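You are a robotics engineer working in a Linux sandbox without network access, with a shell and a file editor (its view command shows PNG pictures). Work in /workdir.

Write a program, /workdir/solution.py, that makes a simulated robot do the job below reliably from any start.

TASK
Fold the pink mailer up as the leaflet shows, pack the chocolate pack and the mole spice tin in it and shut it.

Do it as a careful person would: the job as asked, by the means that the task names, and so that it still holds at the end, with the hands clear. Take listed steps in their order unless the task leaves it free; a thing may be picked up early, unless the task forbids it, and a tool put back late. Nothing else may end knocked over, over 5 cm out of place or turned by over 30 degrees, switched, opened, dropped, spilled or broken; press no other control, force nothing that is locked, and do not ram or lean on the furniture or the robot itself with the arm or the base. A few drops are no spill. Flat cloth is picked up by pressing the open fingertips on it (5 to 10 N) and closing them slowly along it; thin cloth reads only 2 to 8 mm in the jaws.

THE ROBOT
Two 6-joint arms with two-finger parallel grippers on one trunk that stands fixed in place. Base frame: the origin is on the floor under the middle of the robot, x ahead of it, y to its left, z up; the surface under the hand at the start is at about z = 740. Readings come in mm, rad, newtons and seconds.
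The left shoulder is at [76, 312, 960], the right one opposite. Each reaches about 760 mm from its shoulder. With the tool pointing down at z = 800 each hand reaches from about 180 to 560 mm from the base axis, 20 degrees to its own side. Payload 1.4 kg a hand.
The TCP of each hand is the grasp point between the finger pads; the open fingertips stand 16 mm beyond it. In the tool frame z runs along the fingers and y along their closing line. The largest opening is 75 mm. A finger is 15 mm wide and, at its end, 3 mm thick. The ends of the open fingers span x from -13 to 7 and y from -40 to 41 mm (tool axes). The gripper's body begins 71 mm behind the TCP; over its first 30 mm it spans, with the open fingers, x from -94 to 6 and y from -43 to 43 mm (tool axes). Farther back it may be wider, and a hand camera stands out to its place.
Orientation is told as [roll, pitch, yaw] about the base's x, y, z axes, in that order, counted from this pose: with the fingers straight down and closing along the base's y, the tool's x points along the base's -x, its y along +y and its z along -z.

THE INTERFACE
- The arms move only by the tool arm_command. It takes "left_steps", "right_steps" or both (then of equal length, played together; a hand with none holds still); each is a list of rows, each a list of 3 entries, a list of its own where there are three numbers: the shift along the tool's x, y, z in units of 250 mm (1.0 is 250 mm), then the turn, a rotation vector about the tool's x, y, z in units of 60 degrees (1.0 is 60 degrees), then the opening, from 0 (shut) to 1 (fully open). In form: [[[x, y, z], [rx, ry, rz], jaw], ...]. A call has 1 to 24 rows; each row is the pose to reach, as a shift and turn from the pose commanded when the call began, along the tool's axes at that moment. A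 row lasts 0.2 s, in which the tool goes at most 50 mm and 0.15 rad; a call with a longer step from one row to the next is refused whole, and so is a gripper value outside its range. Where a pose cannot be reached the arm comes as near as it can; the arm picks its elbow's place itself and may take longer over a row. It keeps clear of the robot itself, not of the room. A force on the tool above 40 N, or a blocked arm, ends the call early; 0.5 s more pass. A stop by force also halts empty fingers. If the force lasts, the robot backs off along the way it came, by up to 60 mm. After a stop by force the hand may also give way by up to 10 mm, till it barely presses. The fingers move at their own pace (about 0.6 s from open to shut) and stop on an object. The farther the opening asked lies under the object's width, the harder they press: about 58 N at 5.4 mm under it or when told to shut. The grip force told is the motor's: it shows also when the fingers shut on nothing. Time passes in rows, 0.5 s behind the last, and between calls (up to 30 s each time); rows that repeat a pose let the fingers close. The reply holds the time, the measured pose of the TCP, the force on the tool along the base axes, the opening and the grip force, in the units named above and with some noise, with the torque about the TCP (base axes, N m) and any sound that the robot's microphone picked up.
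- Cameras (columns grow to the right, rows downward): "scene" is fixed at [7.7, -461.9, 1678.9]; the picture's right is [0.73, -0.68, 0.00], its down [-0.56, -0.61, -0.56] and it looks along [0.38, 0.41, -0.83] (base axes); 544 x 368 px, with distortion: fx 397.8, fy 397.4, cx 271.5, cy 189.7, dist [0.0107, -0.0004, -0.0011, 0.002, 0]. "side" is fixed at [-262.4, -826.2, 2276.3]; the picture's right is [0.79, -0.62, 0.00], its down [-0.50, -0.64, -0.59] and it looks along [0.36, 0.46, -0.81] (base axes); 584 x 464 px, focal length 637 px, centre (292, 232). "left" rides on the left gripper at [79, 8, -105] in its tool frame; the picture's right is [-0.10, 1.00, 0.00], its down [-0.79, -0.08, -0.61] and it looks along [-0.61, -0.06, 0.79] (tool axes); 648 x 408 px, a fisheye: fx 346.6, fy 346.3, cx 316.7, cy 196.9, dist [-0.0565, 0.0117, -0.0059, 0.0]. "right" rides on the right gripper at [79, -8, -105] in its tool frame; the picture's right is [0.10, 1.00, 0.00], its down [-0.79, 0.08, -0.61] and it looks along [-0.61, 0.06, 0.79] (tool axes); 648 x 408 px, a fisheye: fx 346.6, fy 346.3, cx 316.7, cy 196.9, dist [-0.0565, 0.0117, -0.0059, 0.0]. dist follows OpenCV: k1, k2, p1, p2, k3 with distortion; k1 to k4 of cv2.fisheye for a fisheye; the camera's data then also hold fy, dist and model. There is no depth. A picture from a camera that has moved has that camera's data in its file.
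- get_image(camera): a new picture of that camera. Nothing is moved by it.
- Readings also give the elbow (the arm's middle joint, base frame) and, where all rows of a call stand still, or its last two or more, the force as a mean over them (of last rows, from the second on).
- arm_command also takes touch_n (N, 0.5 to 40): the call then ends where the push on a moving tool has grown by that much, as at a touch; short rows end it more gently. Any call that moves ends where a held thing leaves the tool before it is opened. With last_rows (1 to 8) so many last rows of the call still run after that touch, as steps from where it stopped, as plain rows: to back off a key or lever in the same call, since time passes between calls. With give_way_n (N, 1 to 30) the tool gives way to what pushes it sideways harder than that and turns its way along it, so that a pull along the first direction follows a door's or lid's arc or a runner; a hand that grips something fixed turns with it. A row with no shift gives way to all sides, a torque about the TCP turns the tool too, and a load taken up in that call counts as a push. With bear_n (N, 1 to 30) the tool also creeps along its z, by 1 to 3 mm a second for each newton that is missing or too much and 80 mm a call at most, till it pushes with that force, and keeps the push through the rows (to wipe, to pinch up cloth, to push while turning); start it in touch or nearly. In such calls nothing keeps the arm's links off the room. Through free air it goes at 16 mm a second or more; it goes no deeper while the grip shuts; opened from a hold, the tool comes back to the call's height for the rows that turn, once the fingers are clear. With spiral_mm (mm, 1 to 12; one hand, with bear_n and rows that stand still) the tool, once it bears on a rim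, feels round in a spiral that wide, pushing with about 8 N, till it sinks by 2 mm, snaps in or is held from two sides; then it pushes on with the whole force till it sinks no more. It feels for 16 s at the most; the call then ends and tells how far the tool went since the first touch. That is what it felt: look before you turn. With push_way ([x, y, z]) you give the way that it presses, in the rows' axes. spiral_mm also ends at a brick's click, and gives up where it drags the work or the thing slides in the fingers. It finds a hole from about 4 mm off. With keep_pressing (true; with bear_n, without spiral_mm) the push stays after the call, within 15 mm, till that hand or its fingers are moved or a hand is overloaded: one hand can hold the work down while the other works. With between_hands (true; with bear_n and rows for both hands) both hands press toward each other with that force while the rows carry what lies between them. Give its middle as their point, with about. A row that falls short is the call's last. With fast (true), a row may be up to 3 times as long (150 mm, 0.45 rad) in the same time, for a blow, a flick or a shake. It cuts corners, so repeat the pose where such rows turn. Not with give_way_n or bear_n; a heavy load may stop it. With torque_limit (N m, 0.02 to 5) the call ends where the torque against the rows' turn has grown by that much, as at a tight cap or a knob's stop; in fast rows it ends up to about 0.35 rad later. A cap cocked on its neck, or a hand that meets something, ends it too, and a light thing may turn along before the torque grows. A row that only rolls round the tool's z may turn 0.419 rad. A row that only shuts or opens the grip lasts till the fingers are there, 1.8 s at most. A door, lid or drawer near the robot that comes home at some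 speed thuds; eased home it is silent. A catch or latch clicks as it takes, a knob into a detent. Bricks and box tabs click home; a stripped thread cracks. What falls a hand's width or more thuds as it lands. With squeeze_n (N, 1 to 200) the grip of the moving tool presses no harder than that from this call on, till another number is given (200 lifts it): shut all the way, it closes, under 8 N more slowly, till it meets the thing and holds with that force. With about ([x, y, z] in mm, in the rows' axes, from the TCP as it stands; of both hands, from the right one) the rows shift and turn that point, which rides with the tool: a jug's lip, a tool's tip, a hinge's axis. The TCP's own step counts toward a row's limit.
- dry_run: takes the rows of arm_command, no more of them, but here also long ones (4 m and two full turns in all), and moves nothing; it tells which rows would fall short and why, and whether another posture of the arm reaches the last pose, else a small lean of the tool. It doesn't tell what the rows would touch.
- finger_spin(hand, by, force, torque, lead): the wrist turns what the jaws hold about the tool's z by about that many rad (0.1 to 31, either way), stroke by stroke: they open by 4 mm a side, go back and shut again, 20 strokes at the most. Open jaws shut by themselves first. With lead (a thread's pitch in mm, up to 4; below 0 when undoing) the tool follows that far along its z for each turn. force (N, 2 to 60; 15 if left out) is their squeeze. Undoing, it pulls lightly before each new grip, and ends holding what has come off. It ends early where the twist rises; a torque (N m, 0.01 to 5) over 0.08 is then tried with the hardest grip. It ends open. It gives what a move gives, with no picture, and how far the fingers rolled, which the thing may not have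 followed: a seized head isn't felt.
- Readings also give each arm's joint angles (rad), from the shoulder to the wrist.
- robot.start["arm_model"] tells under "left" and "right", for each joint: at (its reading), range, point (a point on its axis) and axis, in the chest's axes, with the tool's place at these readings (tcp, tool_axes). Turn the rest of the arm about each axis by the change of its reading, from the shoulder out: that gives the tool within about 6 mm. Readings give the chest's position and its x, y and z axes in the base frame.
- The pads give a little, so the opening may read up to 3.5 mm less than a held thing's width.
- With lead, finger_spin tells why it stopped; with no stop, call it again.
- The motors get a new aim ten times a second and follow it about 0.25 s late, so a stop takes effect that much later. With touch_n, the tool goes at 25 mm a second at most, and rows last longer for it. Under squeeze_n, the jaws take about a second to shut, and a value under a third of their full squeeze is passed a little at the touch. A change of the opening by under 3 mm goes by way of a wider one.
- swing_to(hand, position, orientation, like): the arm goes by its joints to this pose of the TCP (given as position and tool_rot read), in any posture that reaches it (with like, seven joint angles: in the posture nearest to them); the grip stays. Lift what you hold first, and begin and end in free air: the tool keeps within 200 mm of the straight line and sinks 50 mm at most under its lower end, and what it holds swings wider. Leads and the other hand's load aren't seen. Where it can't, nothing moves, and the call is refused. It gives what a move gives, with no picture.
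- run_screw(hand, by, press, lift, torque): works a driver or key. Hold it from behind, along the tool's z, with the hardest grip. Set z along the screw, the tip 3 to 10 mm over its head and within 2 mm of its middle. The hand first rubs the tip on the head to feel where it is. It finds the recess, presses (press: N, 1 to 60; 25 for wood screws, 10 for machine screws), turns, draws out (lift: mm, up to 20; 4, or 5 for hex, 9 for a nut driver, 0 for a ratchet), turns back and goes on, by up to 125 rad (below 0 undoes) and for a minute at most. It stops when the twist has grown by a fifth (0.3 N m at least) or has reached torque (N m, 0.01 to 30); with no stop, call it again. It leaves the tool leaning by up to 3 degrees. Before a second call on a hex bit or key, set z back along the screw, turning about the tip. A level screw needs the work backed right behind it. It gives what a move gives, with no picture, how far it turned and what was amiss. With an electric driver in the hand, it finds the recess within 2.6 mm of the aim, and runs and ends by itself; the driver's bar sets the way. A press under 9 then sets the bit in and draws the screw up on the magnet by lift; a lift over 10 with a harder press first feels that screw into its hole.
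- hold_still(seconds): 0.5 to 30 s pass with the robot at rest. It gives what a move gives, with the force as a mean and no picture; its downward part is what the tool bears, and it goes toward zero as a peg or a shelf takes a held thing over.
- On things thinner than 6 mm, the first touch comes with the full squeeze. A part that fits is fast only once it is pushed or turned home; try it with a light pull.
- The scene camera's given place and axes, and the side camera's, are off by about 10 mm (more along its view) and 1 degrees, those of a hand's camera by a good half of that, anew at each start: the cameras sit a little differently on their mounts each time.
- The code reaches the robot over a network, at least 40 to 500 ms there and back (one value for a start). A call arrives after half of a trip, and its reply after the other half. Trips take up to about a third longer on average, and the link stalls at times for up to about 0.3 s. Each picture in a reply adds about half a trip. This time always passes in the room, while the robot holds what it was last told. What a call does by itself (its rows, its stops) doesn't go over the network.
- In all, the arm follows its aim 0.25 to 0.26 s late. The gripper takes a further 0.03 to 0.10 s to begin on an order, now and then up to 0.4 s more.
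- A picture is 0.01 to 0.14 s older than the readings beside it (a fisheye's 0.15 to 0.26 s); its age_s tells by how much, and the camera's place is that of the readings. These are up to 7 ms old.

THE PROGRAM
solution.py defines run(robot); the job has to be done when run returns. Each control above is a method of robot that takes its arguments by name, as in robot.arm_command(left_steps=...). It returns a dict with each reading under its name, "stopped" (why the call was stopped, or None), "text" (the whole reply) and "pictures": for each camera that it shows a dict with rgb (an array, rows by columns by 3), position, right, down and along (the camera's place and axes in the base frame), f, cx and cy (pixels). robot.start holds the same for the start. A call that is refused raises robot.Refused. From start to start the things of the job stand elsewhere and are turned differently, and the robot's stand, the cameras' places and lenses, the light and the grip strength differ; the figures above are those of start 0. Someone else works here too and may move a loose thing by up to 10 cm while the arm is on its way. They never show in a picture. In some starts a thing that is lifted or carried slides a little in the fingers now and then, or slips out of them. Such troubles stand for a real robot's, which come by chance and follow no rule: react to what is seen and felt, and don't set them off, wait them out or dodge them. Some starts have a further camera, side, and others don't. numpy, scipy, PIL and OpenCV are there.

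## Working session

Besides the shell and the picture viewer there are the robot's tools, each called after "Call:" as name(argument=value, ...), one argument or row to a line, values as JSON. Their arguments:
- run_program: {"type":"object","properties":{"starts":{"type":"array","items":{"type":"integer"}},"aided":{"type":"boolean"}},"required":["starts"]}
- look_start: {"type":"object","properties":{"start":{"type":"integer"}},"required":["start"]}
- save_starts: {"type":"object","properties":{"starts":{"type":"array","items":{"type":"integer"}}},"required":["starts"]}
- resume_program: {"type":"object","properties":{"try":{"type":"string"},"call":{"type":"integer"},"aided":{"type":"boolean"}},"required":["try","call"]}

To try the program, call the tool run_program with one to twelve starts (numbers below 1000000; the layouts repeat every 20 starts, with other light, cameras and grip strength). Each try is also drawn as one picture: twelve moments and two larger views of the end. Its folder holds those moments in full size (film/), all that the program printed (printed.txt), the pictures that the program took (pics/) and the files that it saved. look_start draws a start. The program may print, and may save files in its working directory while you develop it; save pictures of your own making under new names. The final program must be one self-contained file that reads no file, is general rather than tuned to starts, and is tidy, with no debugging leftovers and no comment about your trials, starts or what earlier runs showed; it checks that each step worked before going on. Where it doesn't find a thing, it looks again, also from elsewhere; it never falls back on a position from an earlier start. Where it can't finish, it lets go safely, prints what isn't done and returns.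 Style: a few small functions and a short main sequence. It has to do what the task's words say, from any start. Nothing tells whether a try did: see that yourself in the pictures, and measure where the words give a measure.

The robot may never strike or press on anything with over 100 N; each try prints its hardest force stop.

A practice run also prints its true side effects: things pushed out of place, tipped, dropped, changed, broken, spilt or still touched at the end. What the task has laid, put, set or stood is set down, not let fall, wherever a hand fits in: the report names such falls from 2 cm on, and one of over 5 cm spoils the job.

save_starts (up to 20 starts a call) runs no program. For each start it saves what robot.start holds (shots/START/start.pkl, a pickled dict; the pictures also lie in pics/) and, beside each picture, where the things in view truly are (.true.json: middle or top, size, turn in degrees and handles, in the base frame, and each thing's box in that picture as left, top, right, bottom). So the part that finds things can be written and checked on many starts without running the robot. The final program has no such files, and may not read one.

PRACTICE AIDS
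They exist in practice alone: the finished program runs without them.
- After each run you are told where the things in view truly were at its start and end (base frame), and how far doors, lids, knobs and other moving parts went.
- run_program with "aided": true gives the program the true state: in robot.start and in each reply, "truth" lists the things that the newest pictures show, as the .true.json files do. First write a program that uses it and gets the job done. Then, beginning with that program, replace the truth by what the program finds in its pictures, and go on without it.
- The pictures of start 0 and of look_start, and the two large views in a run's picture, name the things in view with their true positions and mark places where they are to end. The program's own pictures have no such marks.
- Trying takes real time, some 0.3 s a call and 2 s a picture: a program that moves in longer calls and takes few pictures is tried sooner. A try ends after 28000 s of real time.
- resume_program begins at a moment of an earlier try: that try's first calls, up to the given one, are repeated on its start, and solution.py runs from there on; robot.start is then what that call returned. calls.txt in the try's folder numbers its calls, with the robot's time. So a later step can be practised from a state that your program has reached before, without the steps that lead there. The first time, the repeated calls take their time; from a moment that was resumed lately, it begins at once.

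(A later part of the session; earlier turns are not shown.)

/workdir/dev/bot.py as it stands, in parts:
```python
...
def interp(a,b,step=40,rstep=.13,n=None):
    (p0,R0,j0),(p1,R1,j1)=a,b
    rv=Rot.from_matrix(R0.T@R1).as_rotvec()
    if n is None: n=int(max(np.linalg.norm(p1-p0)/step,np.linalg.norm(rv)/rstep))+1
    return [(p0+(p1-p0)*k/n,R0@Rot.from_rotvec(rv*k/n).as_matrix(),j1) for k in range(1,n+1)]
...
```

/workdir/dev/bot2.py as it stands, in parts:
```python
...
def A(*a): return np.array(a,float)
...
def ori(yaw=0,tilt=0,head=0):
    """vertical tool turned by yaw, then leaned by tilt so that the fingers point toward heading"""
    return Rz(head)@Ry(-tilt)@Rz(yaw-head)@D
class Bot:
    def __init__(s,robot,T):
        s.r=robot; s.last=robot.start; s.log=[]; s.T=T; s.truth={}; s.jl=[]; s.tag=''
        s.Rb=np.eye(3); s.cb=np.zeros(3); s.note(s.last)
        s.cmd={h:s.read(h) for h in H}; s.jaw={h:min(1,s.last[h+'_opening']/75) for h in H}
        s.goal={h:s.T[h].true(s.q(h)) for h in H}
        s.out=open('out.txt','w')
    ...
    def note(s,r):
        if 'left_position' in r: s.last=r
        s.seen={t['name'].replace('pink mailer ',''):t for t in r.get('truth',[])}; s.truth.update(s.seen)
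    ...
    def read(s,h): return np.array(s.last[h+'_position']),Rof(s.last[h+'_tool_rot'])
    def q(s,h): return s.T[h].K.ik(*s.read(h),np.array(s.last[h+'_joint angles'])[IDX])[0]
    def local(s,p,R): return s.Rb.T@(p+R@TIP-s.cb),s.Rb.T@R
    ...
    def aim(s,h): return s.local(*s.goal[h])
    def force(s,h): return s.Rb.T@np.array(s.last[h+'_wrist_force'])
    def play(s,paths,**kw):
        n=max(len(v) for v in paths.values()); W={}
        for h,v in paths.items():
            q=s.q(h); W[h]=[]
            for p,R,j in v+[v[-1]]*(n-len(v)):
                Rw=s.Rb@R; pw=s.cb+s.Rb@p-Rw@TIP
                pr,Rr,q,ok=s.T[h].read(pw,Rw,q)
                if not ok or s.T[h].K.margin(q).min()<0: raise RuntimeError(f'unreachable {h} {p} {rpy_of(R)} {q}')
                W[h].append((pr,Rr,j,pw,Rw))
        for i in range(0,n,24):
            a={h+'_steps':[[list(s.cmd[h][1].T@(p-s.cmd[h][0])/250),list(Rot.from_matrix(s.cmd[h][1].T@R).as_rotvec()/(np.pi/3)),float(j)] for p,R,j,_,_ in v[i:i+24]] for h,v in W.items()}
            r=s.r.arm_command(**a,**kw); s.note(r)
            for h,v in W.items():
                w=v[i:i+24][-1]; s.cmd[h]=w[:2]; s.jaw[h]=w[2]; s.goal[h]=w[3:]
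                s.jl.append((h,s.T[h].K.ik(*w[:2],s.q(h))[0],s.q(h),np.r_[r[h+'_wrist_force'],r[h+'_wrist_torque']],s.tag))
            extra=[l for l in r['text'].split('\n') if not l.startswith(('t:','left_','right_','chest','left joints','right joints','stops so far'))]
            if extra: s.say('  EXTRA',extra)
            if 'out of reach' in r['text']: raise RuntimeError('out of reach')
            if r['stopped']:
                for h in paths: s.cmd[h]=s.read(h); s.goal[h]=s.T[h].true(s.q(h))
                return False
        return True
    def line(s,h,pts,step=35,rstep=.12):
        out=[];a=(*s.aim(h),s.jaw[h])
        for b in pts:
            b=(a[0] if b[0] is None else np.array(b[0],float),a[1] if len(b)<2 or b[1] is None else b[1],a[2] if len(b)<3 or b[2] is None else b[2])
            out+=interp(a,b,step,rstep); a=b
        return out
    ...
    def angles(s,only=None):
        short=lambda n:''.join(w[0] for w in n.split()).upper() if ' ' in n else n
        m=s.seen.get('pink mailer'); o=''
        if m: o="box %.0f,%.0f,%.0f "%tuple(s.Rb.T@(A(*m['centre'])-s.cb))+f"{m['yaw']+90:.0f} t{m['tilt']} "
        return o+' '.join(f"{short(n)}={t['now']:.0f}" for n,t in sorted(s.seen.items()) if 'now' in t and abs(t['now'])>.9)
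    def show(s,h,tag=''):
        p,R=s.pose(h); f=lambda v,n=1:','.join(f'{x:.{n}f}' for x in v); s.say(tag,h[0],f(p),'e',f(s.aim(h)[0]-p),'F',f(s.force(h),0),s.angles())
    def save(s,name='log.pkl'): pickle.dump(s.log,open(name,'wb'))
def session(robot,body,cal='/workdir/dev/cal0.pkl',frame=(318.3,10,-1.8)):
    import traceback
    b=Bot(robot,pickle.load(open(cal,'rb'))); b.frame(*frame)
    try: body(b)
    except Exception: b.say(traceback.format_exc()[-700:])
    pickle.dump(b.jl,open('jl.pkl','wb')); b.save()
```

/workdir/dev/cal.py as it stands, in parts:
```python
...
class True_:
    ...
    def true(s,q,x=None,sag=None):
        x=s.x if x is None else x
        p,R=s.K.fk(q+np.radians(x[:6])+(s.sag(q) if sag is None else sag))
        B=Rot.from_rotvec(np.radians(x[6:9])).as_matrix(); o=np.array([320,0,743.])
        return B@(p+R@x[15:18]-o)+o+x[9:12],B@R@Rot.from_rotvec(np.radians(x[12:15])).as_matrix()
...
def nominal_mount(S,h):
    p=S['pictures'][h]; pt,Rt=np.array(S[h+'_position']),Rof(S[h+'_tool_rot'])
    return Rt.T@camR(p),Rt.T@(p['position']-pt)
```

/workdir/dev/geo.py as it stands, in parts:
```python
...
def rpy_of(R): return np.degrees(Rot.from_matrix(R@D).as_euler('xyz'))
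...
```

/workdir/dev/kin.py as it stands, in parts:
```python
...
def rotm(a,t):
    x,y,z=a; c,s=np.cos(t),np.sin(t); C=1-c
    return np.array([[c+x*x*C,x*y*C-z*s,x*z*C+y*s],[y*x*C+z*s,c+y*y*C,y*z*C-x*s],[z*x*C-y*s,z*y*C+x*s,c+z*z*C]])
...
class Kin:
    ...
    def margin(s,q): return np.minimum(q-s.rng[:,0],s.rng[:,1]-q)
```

```bash
cd /workdir; R=$(ls -d runs/* | tail -1); cat $R/out.txt; cat > dev/t.py <<E
from bot2 import *
T=pickle.load(open('cal0.pkl','rb')); L=pickle.load(open('../$R/jl.pkl','rb'))
dq=np.array([qc-q for h,qc,q,w,t in L]); tau=[]
for h,qc,q,w,t in L:
    p,R,J=T[h].K.jac(q); J[:3]/=1000; tau.append(J.T@w)
tau=np.array(tau); free=np.array([l[4]=='free' for l in L])
np.set_printoptions(precision=3)
for j in range(6):
    k=np.polyfit(dq[:,j],tau[:,j],1); print(j,k,'res',np.std(tau[:,j]-np.polyval(k,dq[:,j])).round(3),'rng',np.ptp(tau[:,j]).round(2))
prev=None
for (h,qc,q,w,t),d in zip(L,dq):
    if t=='free':
        if prev is not None: print(((qc-prev)*1000).round().astype(int),(d*1000).round(1))
        prev=qc
E
cd dev; python3 t.py
```

```text
 l 0.0,119.8,2.9 e 10.0,0.2,-3.9 F -5,2,7 box -0,-0,1 -2 t0 
 r 1.1,-120.1,3.5 e 8.9,0.1,-4.5 F -4,-4,11 box -0,-0,1 -2 t0 
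 l 10.3,119.0,3.6 e 9.7,1.0,-4.6 F -5,1,5 box 6,1,1 -2 t0 
 r 6.1,-119.8,3.9 e 13.9,-0.2,-4.9 F -5,-4,8 box 6,1,1 -2 t0 
 l 22.4,118.3,3.4 e 7.6,1.7,-4.4 F -5,1,4 box 16,2,1 -3 t0 
 r 17.3,-118.5,3.8 e 12.7,-1.5,-4.8 F -6,-3,9 box 16,2,1 -3 t0 
 l 29.0,145.5,2.9 e 1.0,4.5,-3.9 F 1,-0,3 box 23,28,1 -2 t0 
 r 25.0,-90.6,3.3 e 5.0,0.6,-4.3 F -2,-6,9 box 23,28,1 -2 t0 
 l 20.8,183.8,2.8 e -0.8,6.2,-3.8 F 2,-0,1 box 17,64,1 -1 t0 
 r 19.3,-50.0,3.4 e 0.7,-0.0,-4.4 F -1,-4,7 box 17,64,1 -1 t0 
 l 41.5,224.2,3.2 e 3.5,3.2,-4.2 F -2,-1,3 box 13,106,1 -10 t0 
 r -3.0,-6.3,2.9 e -2.0,-1.1,-3.9 F 3,-4,8 box 13,106,1 -10 t0 
 l 59.9,219.3,3.2 e 8.9,0.3,-4.2 F -6,1,4 box 11,114,1 -19 t0 
 r -22.8,5.2,3.2 e -6.0,-4.8,-4.2 F 5,-1,4 box 11,114,1 -19 t0 
 l 82.3,206.7,3.3 e 8.3,0.4,-4.3 F -6,0,5 box 10,117,1 -30 t0 
 r -45.7,17.5,3.4 e -4.8,-4.6,-4.4 F 4,1,2 box 10,117,1 -30 t0 
  EXTRA ["right hand out of reach, approached as far as the arm can: row 1 (row 1: the arm would meet the robot's body; short by 3.0 mm and 0.0 rad)"]
(b)
         ~~~~^^^
  File "solution.py", line 17, in body
    b.both(*rigid(x,y,a),step=4); b.show('left'); b.show('right')
    ~~~~~~^^^^^^^^^^^^^^^^^^^^^^
  File "/workdir/dev/bot2.py", line 60, in both
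    def both(s,l,r,step=35,rstep=.12,**kw): return s.play({'left':s.line('left',l,step,rstep),'right':s.line('right',r,step,rstep)},**kw)
                                                   ~~~~~~^^^^^^^^^^^^^^^^^^^^^^^^^^^^^^^^^^^^^^^^^^^^^^^^^^^^^^^^^^^^^^^^^^^^^^^^^^^^^^^^
  File "/workdir/dev/bot2.py", line 47, in play
    if 'out of reach' in r['text']: raise RuntimeError('out of reach')
                                    ^^^^^^^^^^^^^^^^^^^^^^^^^^^^^^^^^^
RuntimeError: out of reach

0 [-28.353  -0.063] res 0.529 rng 2.94
1 [-50.169  -0.359] res 0.765 rng 3.7
2 [-25.975   0.069] res 0.896 rng 3.67
3 [-25.507  -0.04 ] res 0.51 rng 2.47
4 [-6.083 -0.084] res 0.269 rng 1.36
5 [-1.069  0.031] res 0.07 rng 0.31
[ -7 -19  32 -52 -12  59] [-0.2 -7.5  5.9 -8.4 -3.8 12.1]
[  14   84 -120  165  -12 -167] [ 0.5  1.6 -2.5  2.5 -0.9 -3.4]
[  -2  -67  122 -186   19  172] [ -1.8  -1.6   5.  -11.2   5.4   4.4]
[ -74   55  -65  176   11 -179] [-2.1  7.6 -5.2  4.2  5.4 -3.3]
[ 125  -49  125 -292  -26  213] [ 1.4 -1.6  0.5 -1.3 -5.   1.8]
[ -78   -5 -105  190    2  -90] [-1.4  0.4  3.1 -3.6 -0.8  5.1]
[ 63 -10 -79  71  44  41] [ 0.6  1.5 -2.1 -0.2  3.7  5.1]
[ -46   18    7   81    8 -124] [-5.   6.5 -3.1  6.3  4.5 -8.8]
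[ -2  50  26 -70 -27   1] [-5.5  6.9 -5.5  2.8 -8.1 -3.6]
[  29  -90   89 -123   51  114] [ 0.2  0.5 -2.9 -2.7  8.   6.8]
[ -56   48   -7    4 -124  -49] [-2.3 -0.2  3.6 -5.7 -7.   0. ]
[ 26 -40   5 -32  33  55] [  0.   -9.7   5.1 -13.2   9.    8.9]
[  -4   34  -50  114   20 -131] [ -1.9   9.5 -10.1  16.5   3.9 -15.9]
[ -29    7 -102  177  -16    2] [-2.8 -1.5  2.2  1.3 -5.3  1.9]
[  56   17   60 -180   59   74] [ 0.4  1.3  1.3 -7.   3.3  5.6]
[  7 -43  44  -1  -1 -13] [ 1.9 -5.1 -2.9  3.1  4.3 -1.6]
[ 661 -161 -121  274 1050 -932] [  2.4   0.3   6.8 -12.8   9.4  -4.8]
[-17  53 -40 -56 -60 -26] [-1.8  0.5  2.8 -7.  -3.2 -3.2]
[ 23 -39 -70 157  97  72] [-2.7 -1.7  4.3 -3.7  4.1  2.8]
[ -50  -48   78  -27  -29 -134] [ 0.3 -2.2  3.8 -5.7 -4.6 -6.3]
[  85  100   47 -161   11   97] [-0.4 -0.   3.6 -8.4  6.   6. ]
[-41 -75 -23 132 -37  36] [-3.5 -5.3  3.1 -2.1 -5.5  0.2]
[  19   73 -136   55   19  -14] [ 1.  -1.8  7.6 -6.3  5.9 -4.6]
[ -74  -30  172 -184   11  -54] [ 0.5  1.8  2.4 -7.1  3.3 -1. ]
[ 64 -18  65 -39 -27 -10] [ 0.3 -3.3  5.5 -9.3 -1.5 -2.3]
[  0  -1 -90 110  31  25] [ 1.5  2.2 -4.7  3.8 10.   7.4]
[-11 -47  55 -34  23  53] [-1.2 -0.2  0.1 -1.8  2.   3.9]
[-13  47 -79  74 -47 -63] [ 0.5  5.6 -2.7  3.5 -1.2 -6.3]
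[  26  -36  145 -139    4    0] [ 0.4 -0.8  3.4 -6.2  1.7 -2.4]
[ -44   71 -177  136  -38    1] [-2.   2.6 -3.9  6.4 -3.5 -0.1]
[68 -2 19 -9 67 42] [ 2.2 -2.9  4.9 -6.3  7.4  7.2]
[-29  42 -56 -16  -1 -40] [ -2.    6.6 -11.1   5.1   2.4  -3.8]
[  -8 -119  122  -10  -43  -24] [ 1.  -5.7  8.3 -5.9 -0.7 -2. ]
```

```bash
cd /workdir
cat > solution.py <<'E'
import sys; sys.path.insert(0,'/workdir/dev')
from bot2 import *
def body(b):
    rng=np.random.default_rng(0)
    h='left'
    def go(p,R=None,j=None,step=5,n=4):
        l=b.line(h,[(p,R,j)],step); b.play({h:l+[l[-1]]*n})
    R=ori(0,30,-90); c=A(-40,260,50); b.tag='x'; b.go(h,c,R,0)
    for k in range(10):
        d=rng.normal(size=3); d*=rng.choice([4,10,25])/np.linalg.norm(d)
        b.tag='fast'; b.go(h,c+d,Rot.from_rotvec(rng.normal(size=3)*.03).as_matrix()@R,step=10)
        b.tag='free'; go(None)
    for R in (ori(0,30,-90),ori(-90,10,0),ori(0,55,-90)):
        b.tag='x'; c=A(40,280,0); b.go(h,c+[0,0,20],R,0); b.tag='press'
        for d in [(0,0,0),(0,0,-3),(0,0,-6),(8,0,-6),(-8,0,-6),(0,6,-6),(0,-6,-6),(0,0,-6),(0,0,0)]:
            go(c+d,step=3); b.show(h,d)
def run(robot): session(robot,body)
E
```

```text
(no output)
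```

Call:
run_program(
  starts=[0],
)

```text
start 0: the program ran to its end; ended at 115 s after 51 calls; force stops 0; side effects: none; picture: runs/016_start0/film.png
truly, at the start (base frame, mm): pink mailer middle [318.0, 10.0, 741.0], turned -92.0 degrees; chocolate pack middle [591.0, 195.0, 750.0], turned -7.0 degrees; pink mailer inside top [322.0, 10.0, 743.0], turned -92.0 degrees; mole spice tin middle [509.0, -191.0, 750.0], turned -144.0 degrees; masa trough middle [531.0, -632.0, 752.0], turned -82.0 degrees; pink mailer left inner wall middle [323.0, 199.0, 741.0], turned to -0.0 degrees (shut 90.0, open 0.0); pink mailer right inner wall middle [313.0, -179.0, 741.0], turned to -0.0 degrees (shut 90.0, open 0.0); crank grip middle [705.0, -535.0, 767.0], turned -90.0 degrees; pink mailer left wall top middle [323.0, 165.0, 741.0], turned to -0.0 degrees (shut 90.0, open 0.0); pink mailer right wall top middle [314.0, -145.0, 741.0], turned to -0.0 degrees (shut 90.0, open 0.0); pink mailer left outer wall middle [322.0, 130.0, 741.0], turned to -0.0 degrees (shut 90.0, open 0.0)
truly, at the end (base frame, mm): pink mailer middle [318.0, 10.0, 741.0], turned -92.0 degrees; chocolate pack middle [591.0, 195.0, 750.0], turned -7.0 degrees; pink mailer inside top [322.0, 10.0, 743.0], turned -92.0 degrees; mole spice tin middle [509.0, -191.0, 750.0], turned -144.0 degrees; pink mailer left inner wall middle [323.0, 199.0, 741.0], turned to -0.0 degrees (shut 90.0, open 0.0); pink mailer left wall top middle [323.0, 165.0, 741.0], turned to -0.0 degrees (shut 90.0, open 0.0); pink mailer left outer wall middle [322.0, 130.0, 741.0], turned to -0.0 degrees (shut 90.0, open 0.0); pink mailer left back ear middle [403.0, 115.0, 741.0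], turned to 0.0 degrees (shut 90.0, open 0.0); pink mailer left front ear middle [240.0, 120.0, 741.0], turned to -0.0 degrees (shut 90.0, open 0.0); pink mailer left lid wing middle [485.0, 106.0, 741.0], turned to 0.0 degrees (shut 90.0, open 0.0); pink mailer back wall middle [401.0, 8.0, 741.0], turned to -0.0 degrees (shut 90.0, open 0.0); masa trough middle [531.0, -632.0, 752.0], turned -82.0 degrees; pink mailer front wall middle [236.0, 12.0, 741.0], turned to 0.0 degrees (shut 90.0, open 0.0); pink mailer lid middle [483.0, 6.0, 741.0], turned to -0.0 degrees (shut 90.0, open 0.0); pink mailer tuck flap middle [560.0, 3.0, 741.0], turned to -0.0 degrees (shut 90.0, open 0.0); pink mailer right inner wall middle [313.0, -179.0, 741.0], turned to -0.0 degrees (shut 90.0, open 0.0)
truly, parts that move: pink mailer left inner wall turns from 90 (shut) to 0 (open) degrees: -0 at the start, -0 to -0 on the way, -0 at the end; pink mailer right inner wall turns from 90 (shut) to 0 (open) degrees: -0 at the start, -0 to -0 on the way, -0 at the end; pink mailer left wall top turns from 90 (shut) to 0 (open) degrees: -0 at the start, -0 to -0 on the way, -0 at the end; pink mailer right wall top turns from 90 (shut) to 0 (open) degrees: -0 at the start, -0 to -0 on the way, -0 at the end; pink mailer left outer wall turns from 90 (shut) to 0 (open) degrees: -0 at the start, -0 to -0 on the way, -0 at the end; pink mailer left front ear turns from 90 (shut) to 0 (open) degrees: -0 at the start, -0 to -0 on the way, -0 at the end; pink mailer left back ear turns from 90 (shut) to 0 (open) degrees: 0 at the start, 0 to 0 on the way, 0 at the end; pink mailer left lid wing turns from 90 (shut) to 0 (open) degrees: 0 at the start, 0 to 0 on the way, 0 at the end
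```

```bash
cd /workdir; R=$(ls -d runs/* | tail -1); cat $R/out.txt; cat > dev/t.py <<E
from bot2 import *
T=pickle.load(open('cal0.pkl','rb')); L=pickle.load(open('../$R/jl.pkl','rb'))
dq=np.array([qc-q for h,qc,q,w,t in L]); tau=[]
for h,qc,q,w,t in L:
    p,R,J=T[h].K.jac(q); J[:3]/=1000; tau.append(-J.T@w)
tau=np.array(tau); m=np.array([l[4] in('free','press') for l in L])
np.set_printoptions(precision=3)
for j in range(6):
    k=np.polyfit(dq[m,j],tau[m,j],1); print(j,k,'res',np.std(tau[m,j]-np.polyval(k,dq[m,j])).round(3),'rng',np.ptp(tau[m,j]).round(2))
for i in range(1,21,2):
    print(((L[i][1]-L[i-1][1])*1000).round().astype(int),(dq[i]*1000).round(1),(dq[i+1]*1000).round(1),tau[i+1].round(2))
E
cd dev; python3 t.py
```

```text
(0, 0, 0) l 38.6,280.2,0.9 e 1.4,-0.2,-0.9 F -3,-1,2 
(0, 0, -3) l 38.8,279.2,0.4 e 1.2,0.8,-3.4 F -1,-1,6 
(0, 0, -6) l 39.3,278.8,-0.2 e 0.7,1.2,-5.8 F -1,2,11 
(8, 0, -6) l 39.9,278.3,-0.0 e 8.1,1.7,-6.0 F -3,4,8 
(-8, 0, -6) l 37.8,278.3,-0.5 e -5.8,1.7,-5.5 F 4,5,12 
(0, 6, -6) l 39.1,280.1,0.1 e 0.9,5.9,-6.1 F -2,-0,6 
(0, -6, -6) l 39.1,277.1,-0.4 e 0.9,-3.1,-5.6 F 3,11,15 
(0, 0, -6) l 39.1,278.5,-0.2 e 0.9,1.5,-5.8 F -1,2,10 
(0, 0, 0) l 39.0,278.5,1.2 e 1.0,1.5,-1.2 F 3,2,-1 
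(0, 0, 0) l 39.3,279.8,0.3 e 0.7,0.2,-0.3 F -0,0,7 
(0, 0, -3) l 39.0,280.8,-0.1 e 1.0,-0.8,-2.9 F -2,-1,13 
(0, 0, -6) l 38.7,281.2,-1.4 e 1.3,-1.2,-4.6 F -7,-5,28 
(8, 0, -6) l 38.9,281.7,-1.8 e 9.1,-1.7,-4.2 F -9,-6,31 
(-8, 0, -6) l 38.4,280.6,-0.9 e -6.4,-0.6,-5.1 F -2,-4,21 
(0, 6, -6) l 38.8,282.6,-1.6 e 1.2,3.4,-4.4 F -8,-7,28 
(0, -6, -6) l 39.0,280.1,-0.6 e 1.0,-6.1,-5.4 F -7,-2,21 
(0, 0, -6) l 38.8,281.2,-0.8 e 1.2,-1.2,-5.2 F -4,-5,22 
(0, 0, 0) l 39.3,280.7,0.3 e 0.7,-0.7,-0.3 F -3,-3,7 
(0, 0, 0) l 39.2,280.8,1.1 e 0.8,-0.8,-1.1 F -2,-2,2 
(0, 0, -3) l 39.5,280.0,0.4 e 0.5,-0.0,-3.4 F -2,-0,5 
(0, 0, -6) l 39.3,279.6,0.3 e 0.7,0.4,-6.3 F -2,2,7 
(8, 0, -6) l 41.1,278.5,0.3 e 6.9,1.5,-6.3 F -4,2,7 
(-8, 0, -6) l 37.9,277.4,-0.1 e -5.9,2.6,-5.9 F 5,5,4 
(0, 6, -6) l 39.0,281.9,0.2 e 1.0,4.1,-6.2 F -3,-2,4 
(0, -6, -6) l 38.3,274.4,0.2 e 1.7,-0.4,-6.2 F 1,7,6 
(0, 0, -6) l 38.7,276.9,0.5 e 1.3,3.1,-6.5 F -3,-2,4 
(0, 0, 0) l 38.8,278.4,1.5 e 1.2,1.6,-1.5 F 3,1,-2 
0 [255.507   0.142] res 0.459 rng 5.75
1 [309.646   0.04 ] res 1.376 rng 7.64
2 [174.273   0.425] res 0.918 rng 5.0
3 [18.927 -0.038] res 0.496 rng 2.02
4 [11.241  0.045] res 0.206 rng 0.95
5 [ 7.786 -0.014] res 0.063 rng 0.26
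[-14  -6  -2   9 -16  27] [ 4.8 -4.2  1.2  1.3 -4.2 12. ] [ 4.8 -4.2  1.2  1.3 -4.2 12. ] [ 0.32 -0.35  0.14  0.39 -0.33  0.09]
[ 29  51 -40  25   8 -91] [ 3.2  1.  -0.3  0.5  2.2  0.2] [ 3.4  2.2 -1.5  2.3  2.8  0.5] [-0.2  -0.   -0.74 -0.61  0.12 -0.07]
[-15 -40  53 -54  -2  99] [ 1.  -5.1  2.3 -3.8  1.  12. ] [ 1.1 -1.7 -0.1 -3.7 -0.8  7.1] [ 0.19  0.2   1.08  0.77 -0.08  0.1 ]
[ -69   64  -53   48   42 -104] [-0.8  3.7 -2.5  4.6  6.8 -2.6] [-0.8  3.7 -2.5  4.6  6.8 -2.6] [-0.51 -0.07 -0.85 -0.62  0.33 -0.07]
[ 106  -86  137 -120  -67  100] [ -1.   -2.    2.6 -10.3  -5.3   2.9] [-0.5 -1.3 -0.9 -6.4 -3.   3.9] [ 0.21 -0.32  0.03  0.26 -0.32  0.11]
[ -57   27 -130  119   16  -30] [-3.3 -3.4  3.2  0.6  3.5 -5.8] [-3.5 -4.   4.1  0.4  3.5 -6. ] [-0.23 -0.58 -1.25 -0.6  -0.06 -0.03]
[ 92 -26 -34  27  35  73] [-0.8 -0.4 -5.1  5.4  7.8  3.3] [-0.8  0.3 -5.4  6.   8.   3.4] [ 0.09 -0.44 -0.38  0.03 -0.18  0.03]
[-57  20  17   5  29 -90] [-4.2  7.6 -4.8  4.7  2.2 -7.6] [-4.4  6.3 -3.5  2.8  1.7 -7.9] [-0.04  0.22  0.04 -0.19  0.21 -0.1 ]
[-11  50  23 -49 -21 -15] [-2.   3.2 -2.3 -0.6 -2.5 -8.1] [-2.   3.2 -2.3 -0.6 -2.5 -8.1] [-0.19  0.24 -0.01 -0.22  0.18 -0.11]
[ 25 -91  75 -67  19  82] [ 2.2 -2.9 -2.9  1.4  7.4  5.5] [ 1.1 -3.5 -2.3 -0.   7.1  6.4] [ 0.33 -0.    0.72  0.65 -0.23  0.1 ]
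```

```bash
cd /workdir
cat > dev/bot3.py <<'E'
from cal import *
import pickle,os,traceback
H=('left','right'); SIDE={'left':1,'right':-1}; OTHER={'left':'right','right':'left'}
TIP=np.array([3.,0,17])
def A(*a): return np.array(a,float)
def Rz(d): return rotm([0,0,1],np.radians(d))
def Ry(d): return rotm([0,1,0],np.radians(d))
def Rx(d): return rotm([1,0,0],np.radians(d))
def cs(d): return np.cos(np.radians(d)),np.sin(np.radians(d))
def ori(yaw=0,tilt=0,head=0): return Rz(head)@Ry(-tilt)@Rz(yaw-head)@D
M=np.diag([1.,-1,1])
class Hand:
    """one hand, steered in the box frame; for the right hand the frame is mirrored, so both use the same numbers"""
    def __init__(s,b,name):
        s.b=b; s.name=name; s.T=b.T[name]; s.M=M if name=='right' else np.eye(3); s.finger=0; s.bias=np.zeros(3)
        s.cmd=s.read(); s.jaw=min(75,b.last[name+'_opening']); s.goal=s.T.true(s.q())
    def read(s): return np.array(s.b.last[s.name+'_position']),Rof(s.b.last[s.name+'_tool_rot'])
    def q(s): return s.T.K.ik(*s.read(),np.array(s.b.last[s.name+'_joint angles'])[IDX])[0]
    def point(s,jaw): return s.M@(TIP+[0,s.finger*jaw/2,0])
    def local(s,p,R,jaw): return s.M@s.b.Rb.T@(p+R@s.point(jaw)-s.b.cb),s.M@s.b.Rb.T@R@s.M
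    def world(s,p,R,jaw):
        Rw=s.b.Rb@s.M@R@s.M; return s.b.cb+s.b.Rb@s.M@p-Rw@s.point(jaw),Rw
    def opening(s): return s.b.last[s.name+'_opening']
    def pose(s): return s.local(*s.T.true(s.q()),min(75,max(0,s.opening())))
    def at(s): return s.pose()[0]
    def aim(s):
        p,R=s.local(*s.goal,s.jaw); return p-s.bias,R,s.jaw
    def force(s): return s.M@s.b.Rb.T@np.array(s.b.last[s.name+'_wrist_force'])
    def line(s,pts,step=35,rstep=.12):
        out=[];a=s.aim()
        for t in pts:
            t=t if isinstance(t,tuple) and (t[0] is None or np.ndim(t[0])) else (t,)
            t=[a[i] if i>=len(t) or t[i] is None else t[i] for i in range(3)]; t[0]=np.array(t[0],float)
            rv=Rot.from_matrix(a[1].T@t[1]).as_rotvec(); ang=np.linalg.norm(rv)
            n=int(max(np.linalg.norm(t[0]-a[0])/step,ang/rstep,(np.linalg.norm(t[0]-a[0])+60*ang+abs(s.finger*(t[2]-a[2]))/2)/45))+1
            out+=[(a[0]+(t[0]-a[0])*k/n,a[1]@Rot.from_rotvec(rv*k/n).as_matrix(),a[2]+(t[2]-a[2])*k/n) for k in range(1,n+1)]; a=t
        return out
    def via(s,pts,step=35,rstep=.12,**kw): return s.b.play({s:s.line(pts,step,rstep)},**kw)
    def go(s,p,R=None,j=None,step=35,rstep=.12,**kw): return s.via([(p,R,j)],step,rstep,**kw)
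    def settle(s,p,tol=(1.5,1.5,.4),n=4,step=3):
        p=np.array(p,float); s.go(p,step=step)
        for _ in range(n):
            e=p-s.at(); e*=np.abs(e)>tol
            if not e.any(): break
            s.bias=s.bias+np.clip(e,-4,4); s.go(p,step=step)
    def show(s,tag=''):
        f=lambda v,n=1:','.join(f'{x:.{n}f}' for x in v); p=s.at()
        s.b.say(tag,s.name[0],f(p),'e',f(s.aim()[0]+s.bias-p,0),'F',f(s.force(),0),'j%.0f'%s.opening(),s.b.angles())
class Bot:
    def __init__(s,robot,T):
        s.r=robot; s.last=robot.start; s.log=[]; s.T=T; s.truth={}; s.calls=0; s.shown={}
        s.Rb=np.eye(3); s.cb=np.zeros(3); s.note(s.last); s.calls=0
        s.L,s.R=Hand(s,'left'),Hand(s,'right'); s.out=open('out.txt','w')
    def say(s,*a): print(*a,file=s.out,flush=True)
    def note(s,r):
        s.calls+=1
        if 'left_position' in r: s.last=r
        s.seen={t['name'].replace('pink mailer ',''):t for t in r.get('truth',[])}; s.truth.update(s.seen)
    def frame(s,x,y,yaw): s.cb=A(x,y,740); s.Rb=Rz(yaw)
    def true_frame(s):
        m=s.truth['pink mailer']; s.frame(*m['centre'][:2],m['yaw']+90); s.say('frame',m['centre'],m['yaw']+90)
    def play(s,paths,**kw):
        n=max(len(v) for v in paths.values()); W={}
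        for h,v in paths.items():
            q=h.q(); W[h]=[]
            for p,R,j in v+[v[-1]]*(n-len(v)):
                pw,Rw=h.world(p+h.bias,R,j); pr,Rr,q,ok=h.T.read(pw,Rw,q)
                if not ok or h.T.K.margin(q).min()<0: raise RuntimeError(f'unreachable {h.name} {p} {rpy_of(R)} {q}')
                W[h].append((pr,Rr,j,pw,Rw))
        for i in range(0,n,24):
            a={h.name+'_steps':[[list(h.cmd[1].T@(p-h.cmd[0])/250),list(Rot.from_matrix(h.cmd[1].T@R).as_rotvec()/(np.pi/3)),float(np.clip(j/75,0,1))] for p,R,j,_,_ in v[i:i+24]] for h,v in W.items()}
            r=s.r.arm_command(**a,**kw); s.note(r)
            for h,v in W.items():
                w=v[i:i+24][-1]; h.cmd=w[:2]; h.jaw=w[2]; h.goal=w[3:]
            extra=[l for l in r['text'].split('\n') if not l.startswith(('t:','left_','right_','chest','left joints','right joints','stops so far'))]
            if extra: s.say('  EXTRA',extra)
            if 'out of reach' in r['text']: raise RuntimeError('out of reach')
            if r['stopped']:
                for h in paths: h.cmd=h.read(); h.goal=h.T.true(h.q())
                raise RuntimeError('stopped')
        return True
    def both(s,l,r,step=35,rstep=.12,**kw): return s.play({s.L:s.L.line(l,step,rstep),s.R:s.R.line(r,step,rstep)},**kw)
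    def pic(s,cam):
        r=s.r.get_image(camera=cam); s.note(r); s.log.append((cam,r,{k:v for k,v in s.last.items() if k!='pictures'}))
        return r['pictures'][cam]
    def angles(s):
        short=lambda n:''.join(w[0] for w in n.split()).upper() if ' ' in n else n
        m=s.seen.get('pink mailer'); now={short(n):f"{t['now']:.0f}".replace('-0','0') for n,t in sorted(s.seen.items()) if 'now' in t}
        if m: now['box']="%.0f,%.0f,%.0f"%tuple(s.Rb.T@(A(*m['centre'])-s.cb)+.01)+f"/{m['yaw']+90:.0f}/t{m['tilt']}"
        o=' '.join(f'{k}={v}' for k,v in now.items() if s.shown.get(k,'0')!=v); s.shown.update(now); return o
    def mark(s,name):
        pickle.dump(dict(calls=s.calls,cb=s.cb,Rb=s.Rb,T=s.T,truth=s.truth,hands=[(h.cmd,h.jaw,h.goal,h.finger,h.bias) for h in (s.L,s.R)]),open(name+'.state','wb')); s.say('MARK',name,s.calls)
def session(robot,body,state=None,cal='/workdir/dev/cal0.pkl'):
    b=Bot(robot,pickle.load(open(cal,'rb'))); b.frame(318.3,10,-1.8)
    if state:
        st=pickle.load(open('/workdir/runs/'+state+'.state','rb')); b.calls=st['calls']; b.cb=st['cb']; b.Rb=st['Rb']; b.truth={**st['truth'],**b.truth}
        for h,v in zip((b.L,b.R),st['hands']): h.cmd,h.jaw,h.goal,h.finger,h.bias=v
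    try: body(b)
    except Exception as e:
        b.say(repr(e),[f'{f.name}:{f.lineno}' for f in traceback.extract_tb(e.__traceback__)][1:])
    pickle.dump(b.log,open('log.pkl','wb'))
E
cat > dev/fold.py <<'E'
from bot3 import *
def press(h,u,v,R,force=6,top=40):
    """closed fingertips hold the card down"""
    h.finger=0; h.via([(A(u,v,top),R,0),A(u,v,12)]); h.bias=np.zeros(3)
    h.via([A(u,v,4),A(u,v,4)+R[:,2]*force],step=2)
def lift(h,z=60):
    p=h.at(); h.bias=np.zeros(3); h.via([p+[0,0,4]],step=3); h.go(A(p[0],p[1],z))
def trailing(h,R,d): h.finger=-np.sign(R[:,1]@d)
def scoop(h,hinge,r,d,R,top,pre=(10,16),back=7):
    """hinge: point on the crease, r: panel's length, d: way from the edge to the crease"""
    trailing(h,R,d); edge=hinge*[1,1,0]-r*d
    h.via([(edge-back*d+[0,0,25],R,75),edge-back*d+[0,0,8]]); h.settle(edge-back*d+[0,0,3],tol=(1,1,.5)); h.settle(edge-back*d+[0,0,1],tol=(3,3,.3)); h.show('down')
    h.go(edge+pre[0]*d+[0,0,1],step=2); h.show('poke')
    arc=lambda a:hinge-r*cs(a)[0]*d+[0,0,r*cs(a)[1]-.5]+d*np.interp(a,[15,60],pre)
    a0=0
    for a in [x for x in (10,25,45) if x<top]+[top]:
        h.via([arc(x) for x in np.linspace(a0,a,6)[1:]],step=1.5 if a0==0 else 4); h.show(a); a0=a
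    return arc
E
cat > solution.py <<'E'
import sys; sys.path.insert(0,'/workdir/dev')
from fold import *
def body(b):
    L,R=b.L,b.R
    b.both([(A(0,120,40),ori(0,30,-90),0),A(0,120,8)],[(A(0,120,40),ori(0,30,-90),0),A(0,120,8)])
    b.both([A(0,120,0)],[A(0,120,0)],step=2)
    b.both([A(31+4,108,0)],[A(31-4,132,0)],step=4); L.show(); R.show()
    b.both([L.at()+[0,0,5],L.at()+[0,0,60]],[R.at()+[0,0,5],R.at()+[0,0,60]],step=10); b.true_frame(); b.mark('flat')
    press(R,15,45,ori(0,35,-90),7); R.show('hold')
    d=A(1,0,0); Rs=ori(-90,5,0); hinge=A(-51.5,60,1.5)
    L.go(A(-60,90,80),Rs,75)
    arc=scoop(L,hinge,62.2,d,Rs,50)
    L.via([arc(35)-d*8,arc(22)-d*16,arc(20)-d*22],step=5); L.show('off'); b.mark('front1')
    b.pic('scene')
def run(robot): session(robot,body)
E
```

```text
(no output)
```

Call:
run_program(
  starts=[0],
  aided=true,
)

```text
start 0: the program ran to its end; ended at 43 s after 19 calls; force stops 0; side effects: gift box is still touched; picture: runs/017_start0/film.png
truly, at the start (base frame, mm): pink mailer middle [318.0, 10.0, 741.0], turned -92.0 degrees; chocolate pack middle [591.0, 195.0, 750.0], turned -7.0 degrees; pink mailer inside top [322.0, 10.0, 743.0], turned -92.0 degrees; mole spice tin middle [509.0, -191.0, 750.0], turned -144.0 degrees; masa trough middle [531.0, -632.0, 752.0], turned -82.0 degrees; pink mailer left inner wall middle [323.0, 199.0, 741.0], turned to -0.0 degrees (shut 90.0, open 0.0); pink mailer right inner wall middle [313.0, -179.0, 741.0], turned to -0.0 degrees (shut 90.0, open 0.0); crank grip middle [705.0, -535.0, 767.0], turned -90.0 degrees; pink mailer left wall top middle [323.0, 165.0, 741.0], turned to -0.0 degrees (shut 90.0, open 0.0); pink mailer right wall top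 middle [314.0, -145.0, 741.0], turned to -0.0 degrees (shut 90.0, open 0.0); pink mailer left outer wall middle [322.0, 130.0, 741.0], turned to -0.0 degrees (shut 90.0, open 0.0)
truly, at the end (base frame, mm): pink mailer middle [342.0, 7.0, 741.0], turned -94.0 degrees; chocolate pack middle [591.0, 195.0, 750.0], turned -7.0 degrees; pink mailer inside top [346.0, 7.0, 743.0], turned -94.0 degrees; mole spice tin middle [509.0, -191.0, 750.0], turned -144.0 degrees; pink mailer front wall middle [260.0, 13.0, 742.0], turned to 0.0 degrees (shut 90.0, open 0.0); pink mailer left front ear middle [269.0, 121.0, 742.0], turned to 0.0 degrees (shut 90.0, open 0.0); pink mailer right outer wall middle [333.0, -113.0, 741.0], turned to 0.0 degrees (shut 90.0, open 0.0); pink mailer right back ear middle [415.0, -106.0, 742.0], turned to 0.0 degrees (shut 90.0, open 0.0); pink mailer back wall middle [425.0, 1.0, 741.0], turned to 0.0 degrees (shut 90.0, open 0.0); pink mailer right wall top middle [330.0, -147.0, 742.0], turned to 0.0 degrees (shut 90.0, open 0.0); pink mailer right front ear middle [253.0, -94.0, 742.0], turned to 0.0 degrees (shut 90.0, open 0.0); pink mailer left outer wall middle [351.0, 127.0, 741.0], turned to 0.0 degrees (shut 90.0, open 0.0); pink mailer right inner wall middle [328.0, -181.0, 742.0], turned to -0.0 degrees (shut 90.0, open 0.0); pink mailer left wall top middle [354.0, 161.0, 742.0], turned to 0.2 degrees (shut 90.0, open 0.0); pink mailer right lid wing middle [498.0, -105.0, 742.0], turned to 0.0 degrees (shut 90.0, open 0.0); pink mailer lid middle [506.0, -6.0, 742.0], turned to -0.0 degrees (shut 90.0, open 0.0)
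truly, parts that move: pink mailer left inner wall turns from 90 (shut) to 0 (open) degrees: -0 at the start, -0 to -0 on the way, -0 at the end; pink mailer right inner wall turns from 90 (shut) to 0 (open) degrees: -0 at the start, -0 to -0 on the way, -0 at the end; pink mailer left wall top turns from 90 (shut) to 0 (open) degrees: -0 at the start, -0 to 0.2 on the way, 0.2 at the end; pink mailer right wall top turns from 90 (shut) to 0 (open) degrees: -0 at the start, -0 to 0.1 on the way, 0 at the end; pink mailer left outer wall turns from 90 (shut) to 0 (open) degrees: -0 at the start, -0 to -0 on the way, 0 at the end; pink mailer right outer wall turns from 90 (shut) to 0 (open) degrees: -0 at the start, -0 to -0 on the way, 0 at the end; pink mailer right back ear turns from 90 (shut) to 0 (open) degrees: 0 at the start, 0 to 0 on the way, 0 at the end; pink mailer left back ear turns from 90 (shut) to 0 (open) degrees: 0 at the start, 0 to 0 on the way, 0 at the end
```

```bash
cd /workdir; R=$(ls -d runs/* | tail -1); cat $R/out.txt; tail -3 $R/calls.txt | cut -c1-150
```

```text
 l 26.3,107.6,3.5 e 9,0,-4 F -3,2,4 j0 box=20,-9,1/-2/t0
 r 22.0,129.9,4.0 e 5,2,-4 F -3,1,4 j0 
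frame [339.0, 0.0, 742.0] -2.0
MARK flat 4
hold r 13.5,39.6,3.2 e 2,1,-5 F -2,3,7 j0 box=-0,5,1/-2/t0
down l -120.5,59.8,0.9 e 2,0,-2 F -3,2,2 j75 
poke l -106.8,62.3,0.9 e 5,-2,-2 F -3,4,2 j75 box=3,7,1/-4/t0
10 l -102.5,59.0,8.6 e 2,1,1 F 0,-1,-2 j75 
25 l -95.8,59.4,23.7 e 1,1,2 F -1,-1,-2 j75 
45 l -80.8,59.8,42.7 e 1,0,0 F -1,1,-2 j75 
50 l -75.7,59.3,47.1 e 1,1,-0 F -0,-0,-1 j75 
off l -120.7,60.4,20.3 e 1,-0,0 F 1,-3,-1 j75 
MARK front1 18
17 38.7 s arm_command
18 42.1 s arm_command
19 42.6 s get_image
```

```bash
cd /workdir; cat > dev/t.py <<'E'
from bot3 import *
T=pickle.load(open('cal0.pkl','rb')); L=[l for l in pickle.load(open('../runs/016_start0/jl.pkl','rb')) if l[4]=='press']
G=[L[i:i+9] for i in range(0,27,9)]+[[l for l in pickle.load(open('../runs/015_start0/jl.pkl','rb')) if l[4]=='press' and l[0]==h][:12] for h in H]
def model(x,show=False):
    K=np.exp(x); o=[]
    for g in G:
        r=[]
        for h,qc,q,w,t in g:
            p,R,J=T[h].K.jac(q); J[:3]/=1000
            f=np.array(w[:3]); d=(T[h].K.fk(qc)[0]+T[h].K.fk(qc)[1]@TIP-p-R@TIP)
            Jt=J[:3]+np.cross(J[3:].T,R@TIP/1000).T
            C=(Jt/K)@Jt.T*1000
            r.append(-np.linalg.solve(C,d)-f)
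            if show: print(d.round(1),f.round(0),(r[-1]+f).round(0))
        r=np.array(r); o.append((r-.7*r.mean(0)).ravel())
    return np.r_[np.concatenate(o),(x-x0)*1.]
x0=np.log([200,200,200,40,15,10])
r=least_squares(model,x0); print(np.exp(r.x),r.fun.std()); G=G[:3]; model(r.x,True)
E
cd dev; python3 t.py
```

```text
[ 188.71  317.41 1734.56   30.94   19.62    2.25] 1.6801845108897147
[ 1.4 -0.2 -0.8] [-3. -1.  2.] [-1.  1.  2.]
[ 1.2  0.8 -3.4] [-2. -1.  6.] [-0.  2.  6.]
[ 0.6  1.1 -5.8] [-1.  2. 11.] [ 0.  4. 10.]
[ 8.2  1.6 -5.9] [-3.  4.  8.] [-3.  3.  8.]
[-5.9  1.7 -5.6] [ 5.  5. 12.] [ 4.  4. 10.]
[ 1.   5.8 -6.2] [-2. -0.  6.] [-0.  1.  7.]
[ 0.7 -3.2 -5.5] [ 3. 11. 15.] [ 1.  7. 14.]
[ 0.9  1.5 -5.8] [-1.  2. 10.] [ 0.  4. 10.]
[ 1.   1.5 -1.2] [ 3.  2. -1.] [-0. -0.  1.]
[ 0.7  0.2 -0.3] [-0.  0.  7.] [-1. -1.  3.]
[ 0.9 -0.8 -2.8] [-2. -1. 13.] [-4. -2. 14.]
[ 1.3 -1.2 -4.4] [-7. -5. 28.] [-6. -3. 22.]
[ 9.2 -1.9 -3.9] [-9. -6. 31.] [-9. -4. 26.]
[-6.6 -0.5 -5.1] [-2. -4. 21.] [-2. -2. 16.]
[ 1.3  3.5 -4.3] [-8. -7. 28.] [-7. -6. 26.]
[ 0.9 -6.2 -5.1] [-7. -2. 21.] [-5. -1. 19.]
[ 1.2 -1.2 -5. ] [-4. -5. 22.] [-7. -4. 25.]
[ 0.7 -0.7 -0.2] [-3. -3.  7.] [-0.  0.  1.]
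[ 0.8 -0.8 -1. ] [-2. -2.  2.] [-0.  2.  2.]
[ 0.5 -0.  -3.4] [-2. -0.  5.] [-0.  3.  3.]
[ 0.6  0.4 -6.2] [-2.  2.  7.] [-0.  4.  6.]
[ 7.   1.4 -6.2] [-4.  2.  7.] [-4.  2.  4.]
[-6.   2.5 -6.1] [5. 5. 4.] [4. 2. 4.]
[ 1.   4.1 -6.2] [-3. -2.  4.] [-1. -1.  3.]
[ 1.6 -0.4 -6.2] [1. 7. 6.] [-1.  5.  6.]
[ 1.3  3.1 -6.6] [-3. -2.  4.] [-1.  1.  4.]
[ 1.2  1.6 -1.5] [ 3.  1. -2.] [-1. -1.  0.]
```

```bash
cd /workdir
python3 - <<'E'
s=open('dev/bot3.py').read()
s=s.replace("    def line(s,pts","""    def give(s,f):
        \"\"\"how far the command has to lie beyond the finger for it to push with f\"\"\"
        p,R,J=s.T.K.jac(s.q()); J=(J[:3]+np.cross(J[3:].T,R@s.point(s.jaw)).T)/1000; B=s.b.Rb@s.M
        return B.T@(J/STIFF)@J.T@B@np.array(f,float)*1000
    def line(s,pts""",1).replace("M=np.diag","STIFF=A(200,300,400,30,20,10)\nM=np.diag",1)
open('dev/bot3.py','w').write(s)
E
cat > dev/fold.py <<'E'
from bot3 import *
def press(h,u,v,R,force=18,top=40):
    """closed fingertips hold the card down"""
    h.finger=0; h.via([(A(u,v,top),R,0),A(u,v,12)]); h.go(A(u,v,4),step=3)
    p=h.at(); p[2]=4
    h.go(p+h.give([0,0,-force]),step=2)
def lift(h,z=60):
    p=h.at(); h.bias=np.zeros(3); h.via([p+[0,0,4]],step=3); h.go(A(p[0],p[1],z))
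def trailing(h,R,d): h.finger=-np.sign(R[:,1]@d)
def scoop(h,hinge,r,d,R,top,pre=(5,7),back=7):
    """hinge: point on the crease, r: panel's length, d: way from the edge to the crease"""
    trailing(h,R,d); edge=hinge*[1,1,0]-r*d
    h.via([(edge-back*d+[0,0,25],R,75),edge-back*d+[0,0,8]]); h.settle(edge-back*d+[0,0,3],tol=(1,1,.5)); h.settle(edge-back*d+[0,0,1.2],tol=(3,3,.3)); h.show('down')
    g=h.give(d); h.b.say('give',g)
    h.via([edge+[0,0,1.2],edge+pre[0]*g+[0,0,1.2]],step=2); h.show('poke')
    arc=lambda a:hinge-r*cs(a)[0]*d+[0,0,r*cs(a)[1]-.3]
    a0=0
    for a in [x for x in (10,25,45) if x<top]+[top]:
        h.via([arc(x)+g*np.interp(x,[15,60],pre) for x in np.linspace(a0,a,6)[1:]],step=1.5 if a0==0 else 4); h.show(a); a0=a
    return arc
E
cat > solution.py <<'E'
import sys; sys.path.insert(0,'/workdir/dev')
from fold import *
def body(b):
    L,R=b.L,b.R
    press(R,15,40,ori(0,30,-90)); R.show('hold')
    d=A(1,0,0); Rs=ori(-90,5,0); hinge=A(-51.5,60,1.5)
    L.go(A(-60,90,80),Rs,75)
    arc=scoop(L,hinge,62.2,d,Rs,50)
    L.via([arc(35),arc(22)-d*8,arc(20)-d*12],step=5); L.show('off'); b.mark('front1')
def run(robot): session(robot,body,'017_start0/flat')
E
```

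```text
(no output)
```

Call:
resume_program(
  try="runs/017_start0",
  call=4,
  aided=true,
)

```text
start 0: the program ran to its end; ended at 45 s after 15 calls; force stops 0; side effects: gift box is still touched; picture: runs/018_start0/film.png
truly, at the start (base frame, mm): pink mailer middle [318.0, 10.0, 741.0], turned -92.0 degrees; chocolate pack middle [591.0, 195.0, 750.0], turned -7.0 degrees; pink mailer inside top [322.0, 10.0, 743.0], turned -92.0 degrees; mole spice tin middle [509.0, -191.0, 750.0], turned -144.0 degrees; masa trough middle [531.0, -632.0, 752.0], turned -82.0 degrees; pink mailer left inner wall middle [323.0, 199.0, 741.0], turned to -0.0 degrees (shut 90.0, open 0.0); pink mailer right inner wall middle [313.0, -179.0, 741.0], turned to -0.0 degrees (shut 90.0, open 0.0); crank grip middle [705.0, -535.0, 767.0], turned -90.0 degrees; pink mailer left wall top middle [323.0, 165.0, 741.0], turned to -0.0 degrees (shut 90.0, open 0.0); pink mailer right wall top middle [314.0, -145.0, 741.0], turned to -0.0 degrees (shut 90.0, open 0.0); pink mailer left outer wall middle [322.0, 130.0, 741.0], turned to -0.0 degrees (shut 90.0, open 0.0)
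truly, at the end (base frame, mm): pink mailer middle [339.0, 1.0, 741.0], turned -93.0 degrees; chocolate pack middle [591.0, 195.0, 750.0], turned -7.0 degrees; pink mailer inside top [343.0, 0.0, 743.0], turned -93.0 degrees; mole spice tin middle [509.0, -191.0, 750.0], turned -144.0 degrees; pink mailer left front ear middle [263.0, 112.0, 742.0], turned to 0.0 degrees (shut 90.0, open 0.0); pink mailer front wall middle [257.0, 4.0, 742.0], turned to 0.8 degrees (shut 90.0, open 0.0); pink mailer right outer wall middle [334.0, -119.0, 741.0], turned to 0.0 degrees (shut 90.0, open 0.0); pink mailer back wall middle [422.0, -3.0, 741.0], turned to 0.0 degrees (shut 90.0, open 0.0); pink mailer right back ear middle [416.0, -111.0, 742.0], turned to 0.0 degrees (shut 90.0, open 0.0); pink mailer right wall top middle [332.0, -154.0, 742.0], turned to 0.0 degrees (shut 90.0, open 0.0); pink mailer left outer wall middle [345.0, 120.0, 742.0], turned to 0.0 degrees (shut 90.0, open 0.0); pink mailer right front ear middle [253.0, -103.0, 742.0], turned to 0.0 degrees (shut 90.0, open 0.0); pink mailer left wall top middle [346.0, 155.0, 742.0], turned to 0.2 degrees (shut 90.0, open 0.0); pink mailer right inner wall middle [331.0, -188.0, 742.0], turned to -0.0 degrees (shut 90.0, open 0.0); pink mailer lid middle [504.0, -7.0, 742.0], turned to -0.0 degrees (shut 90.0, open 0.0); pink mailer right lid wing middle [499.0, -107.0, 742.0], turned to 0.0 degrees (shut 90.0, open 0.0)
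truly, parts that move: pink mailer left inner wall turns from 90 (shut) to 0 (open) degrees: -0 at the start, -0 to -0 on the way, -0 at the end; pink mailer right inner wall turns from 90 (shut) to 0 (open) degrees: -0 at the start, -0 to -0 on the way, -0 at the end; pink mailer left wall top turns from 90 (shut) to 0 (open) degrees: -0 at the start, -0 to 0.2 on the way, 0.2 at the end; pink mailer right wall top turns from 90 (shut) to 0 (open) degrees: -0 at the start, -0 to 0.1 on the way, 0 at the end; pink mailer left outer wall turns from 90 (shut) to 0 (open) degrees: -0 at the start, -0 to -0 on the way, 0 at the end; pink mailer right outer wall turns from 90 (shut) to 0 (open) degrees: -0 at the start, -0 to -0 on the way, 0 at the end; pink mailer right back ear turns from 90 (shut) to 0 (open) degrees: 0 at the start, 0 to 0 on the way, 0 at the end; pink mailer left back ear turns from 90 (shut) to 0 (open) degrees: 0 at the start, 0 to 0 on the way, 0 at the end
```

```bash
cd /workdir; R=$(ls -d runs/* | tail -1); cat $R/out.txt; tail -1 $R/calls.txt | cut -c1-150
```

```text
hold r 11.8,41.2,1.3 e -0,16,-17 F -2,1,15 j0 box=0,0,1/-2/t0
down l -121.8,59.7,0.9 e 1,0,-2 F -1,1,2 j75 
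give [ 2.56 -0.2  -0.  ]
poke l -110.6,59.7,-0.1 e 10,-1,-1 F -5,1,2 j75 
10 l -102.5,57.9,9.4 e 3,1,1 F 0,-0,-1 j75 FW=1 box=-0,1,1/-3/t0
25 l -95.7,57.5,24.5 e 2,1,1 F -0,-0,-1 j75 
45 l -81.0,57.4,42.7 e 2,1,1 F 1,-1,-1 j75 
50 l -76.0,57.1,46.9 e 1,2,0 F -2,2,-1 j75 
off l -124.0,60.0,21.3 e 2,0,-1 F 1,-1,-1 j75 
MARK front1 19
19 45.1 s arm_command
```

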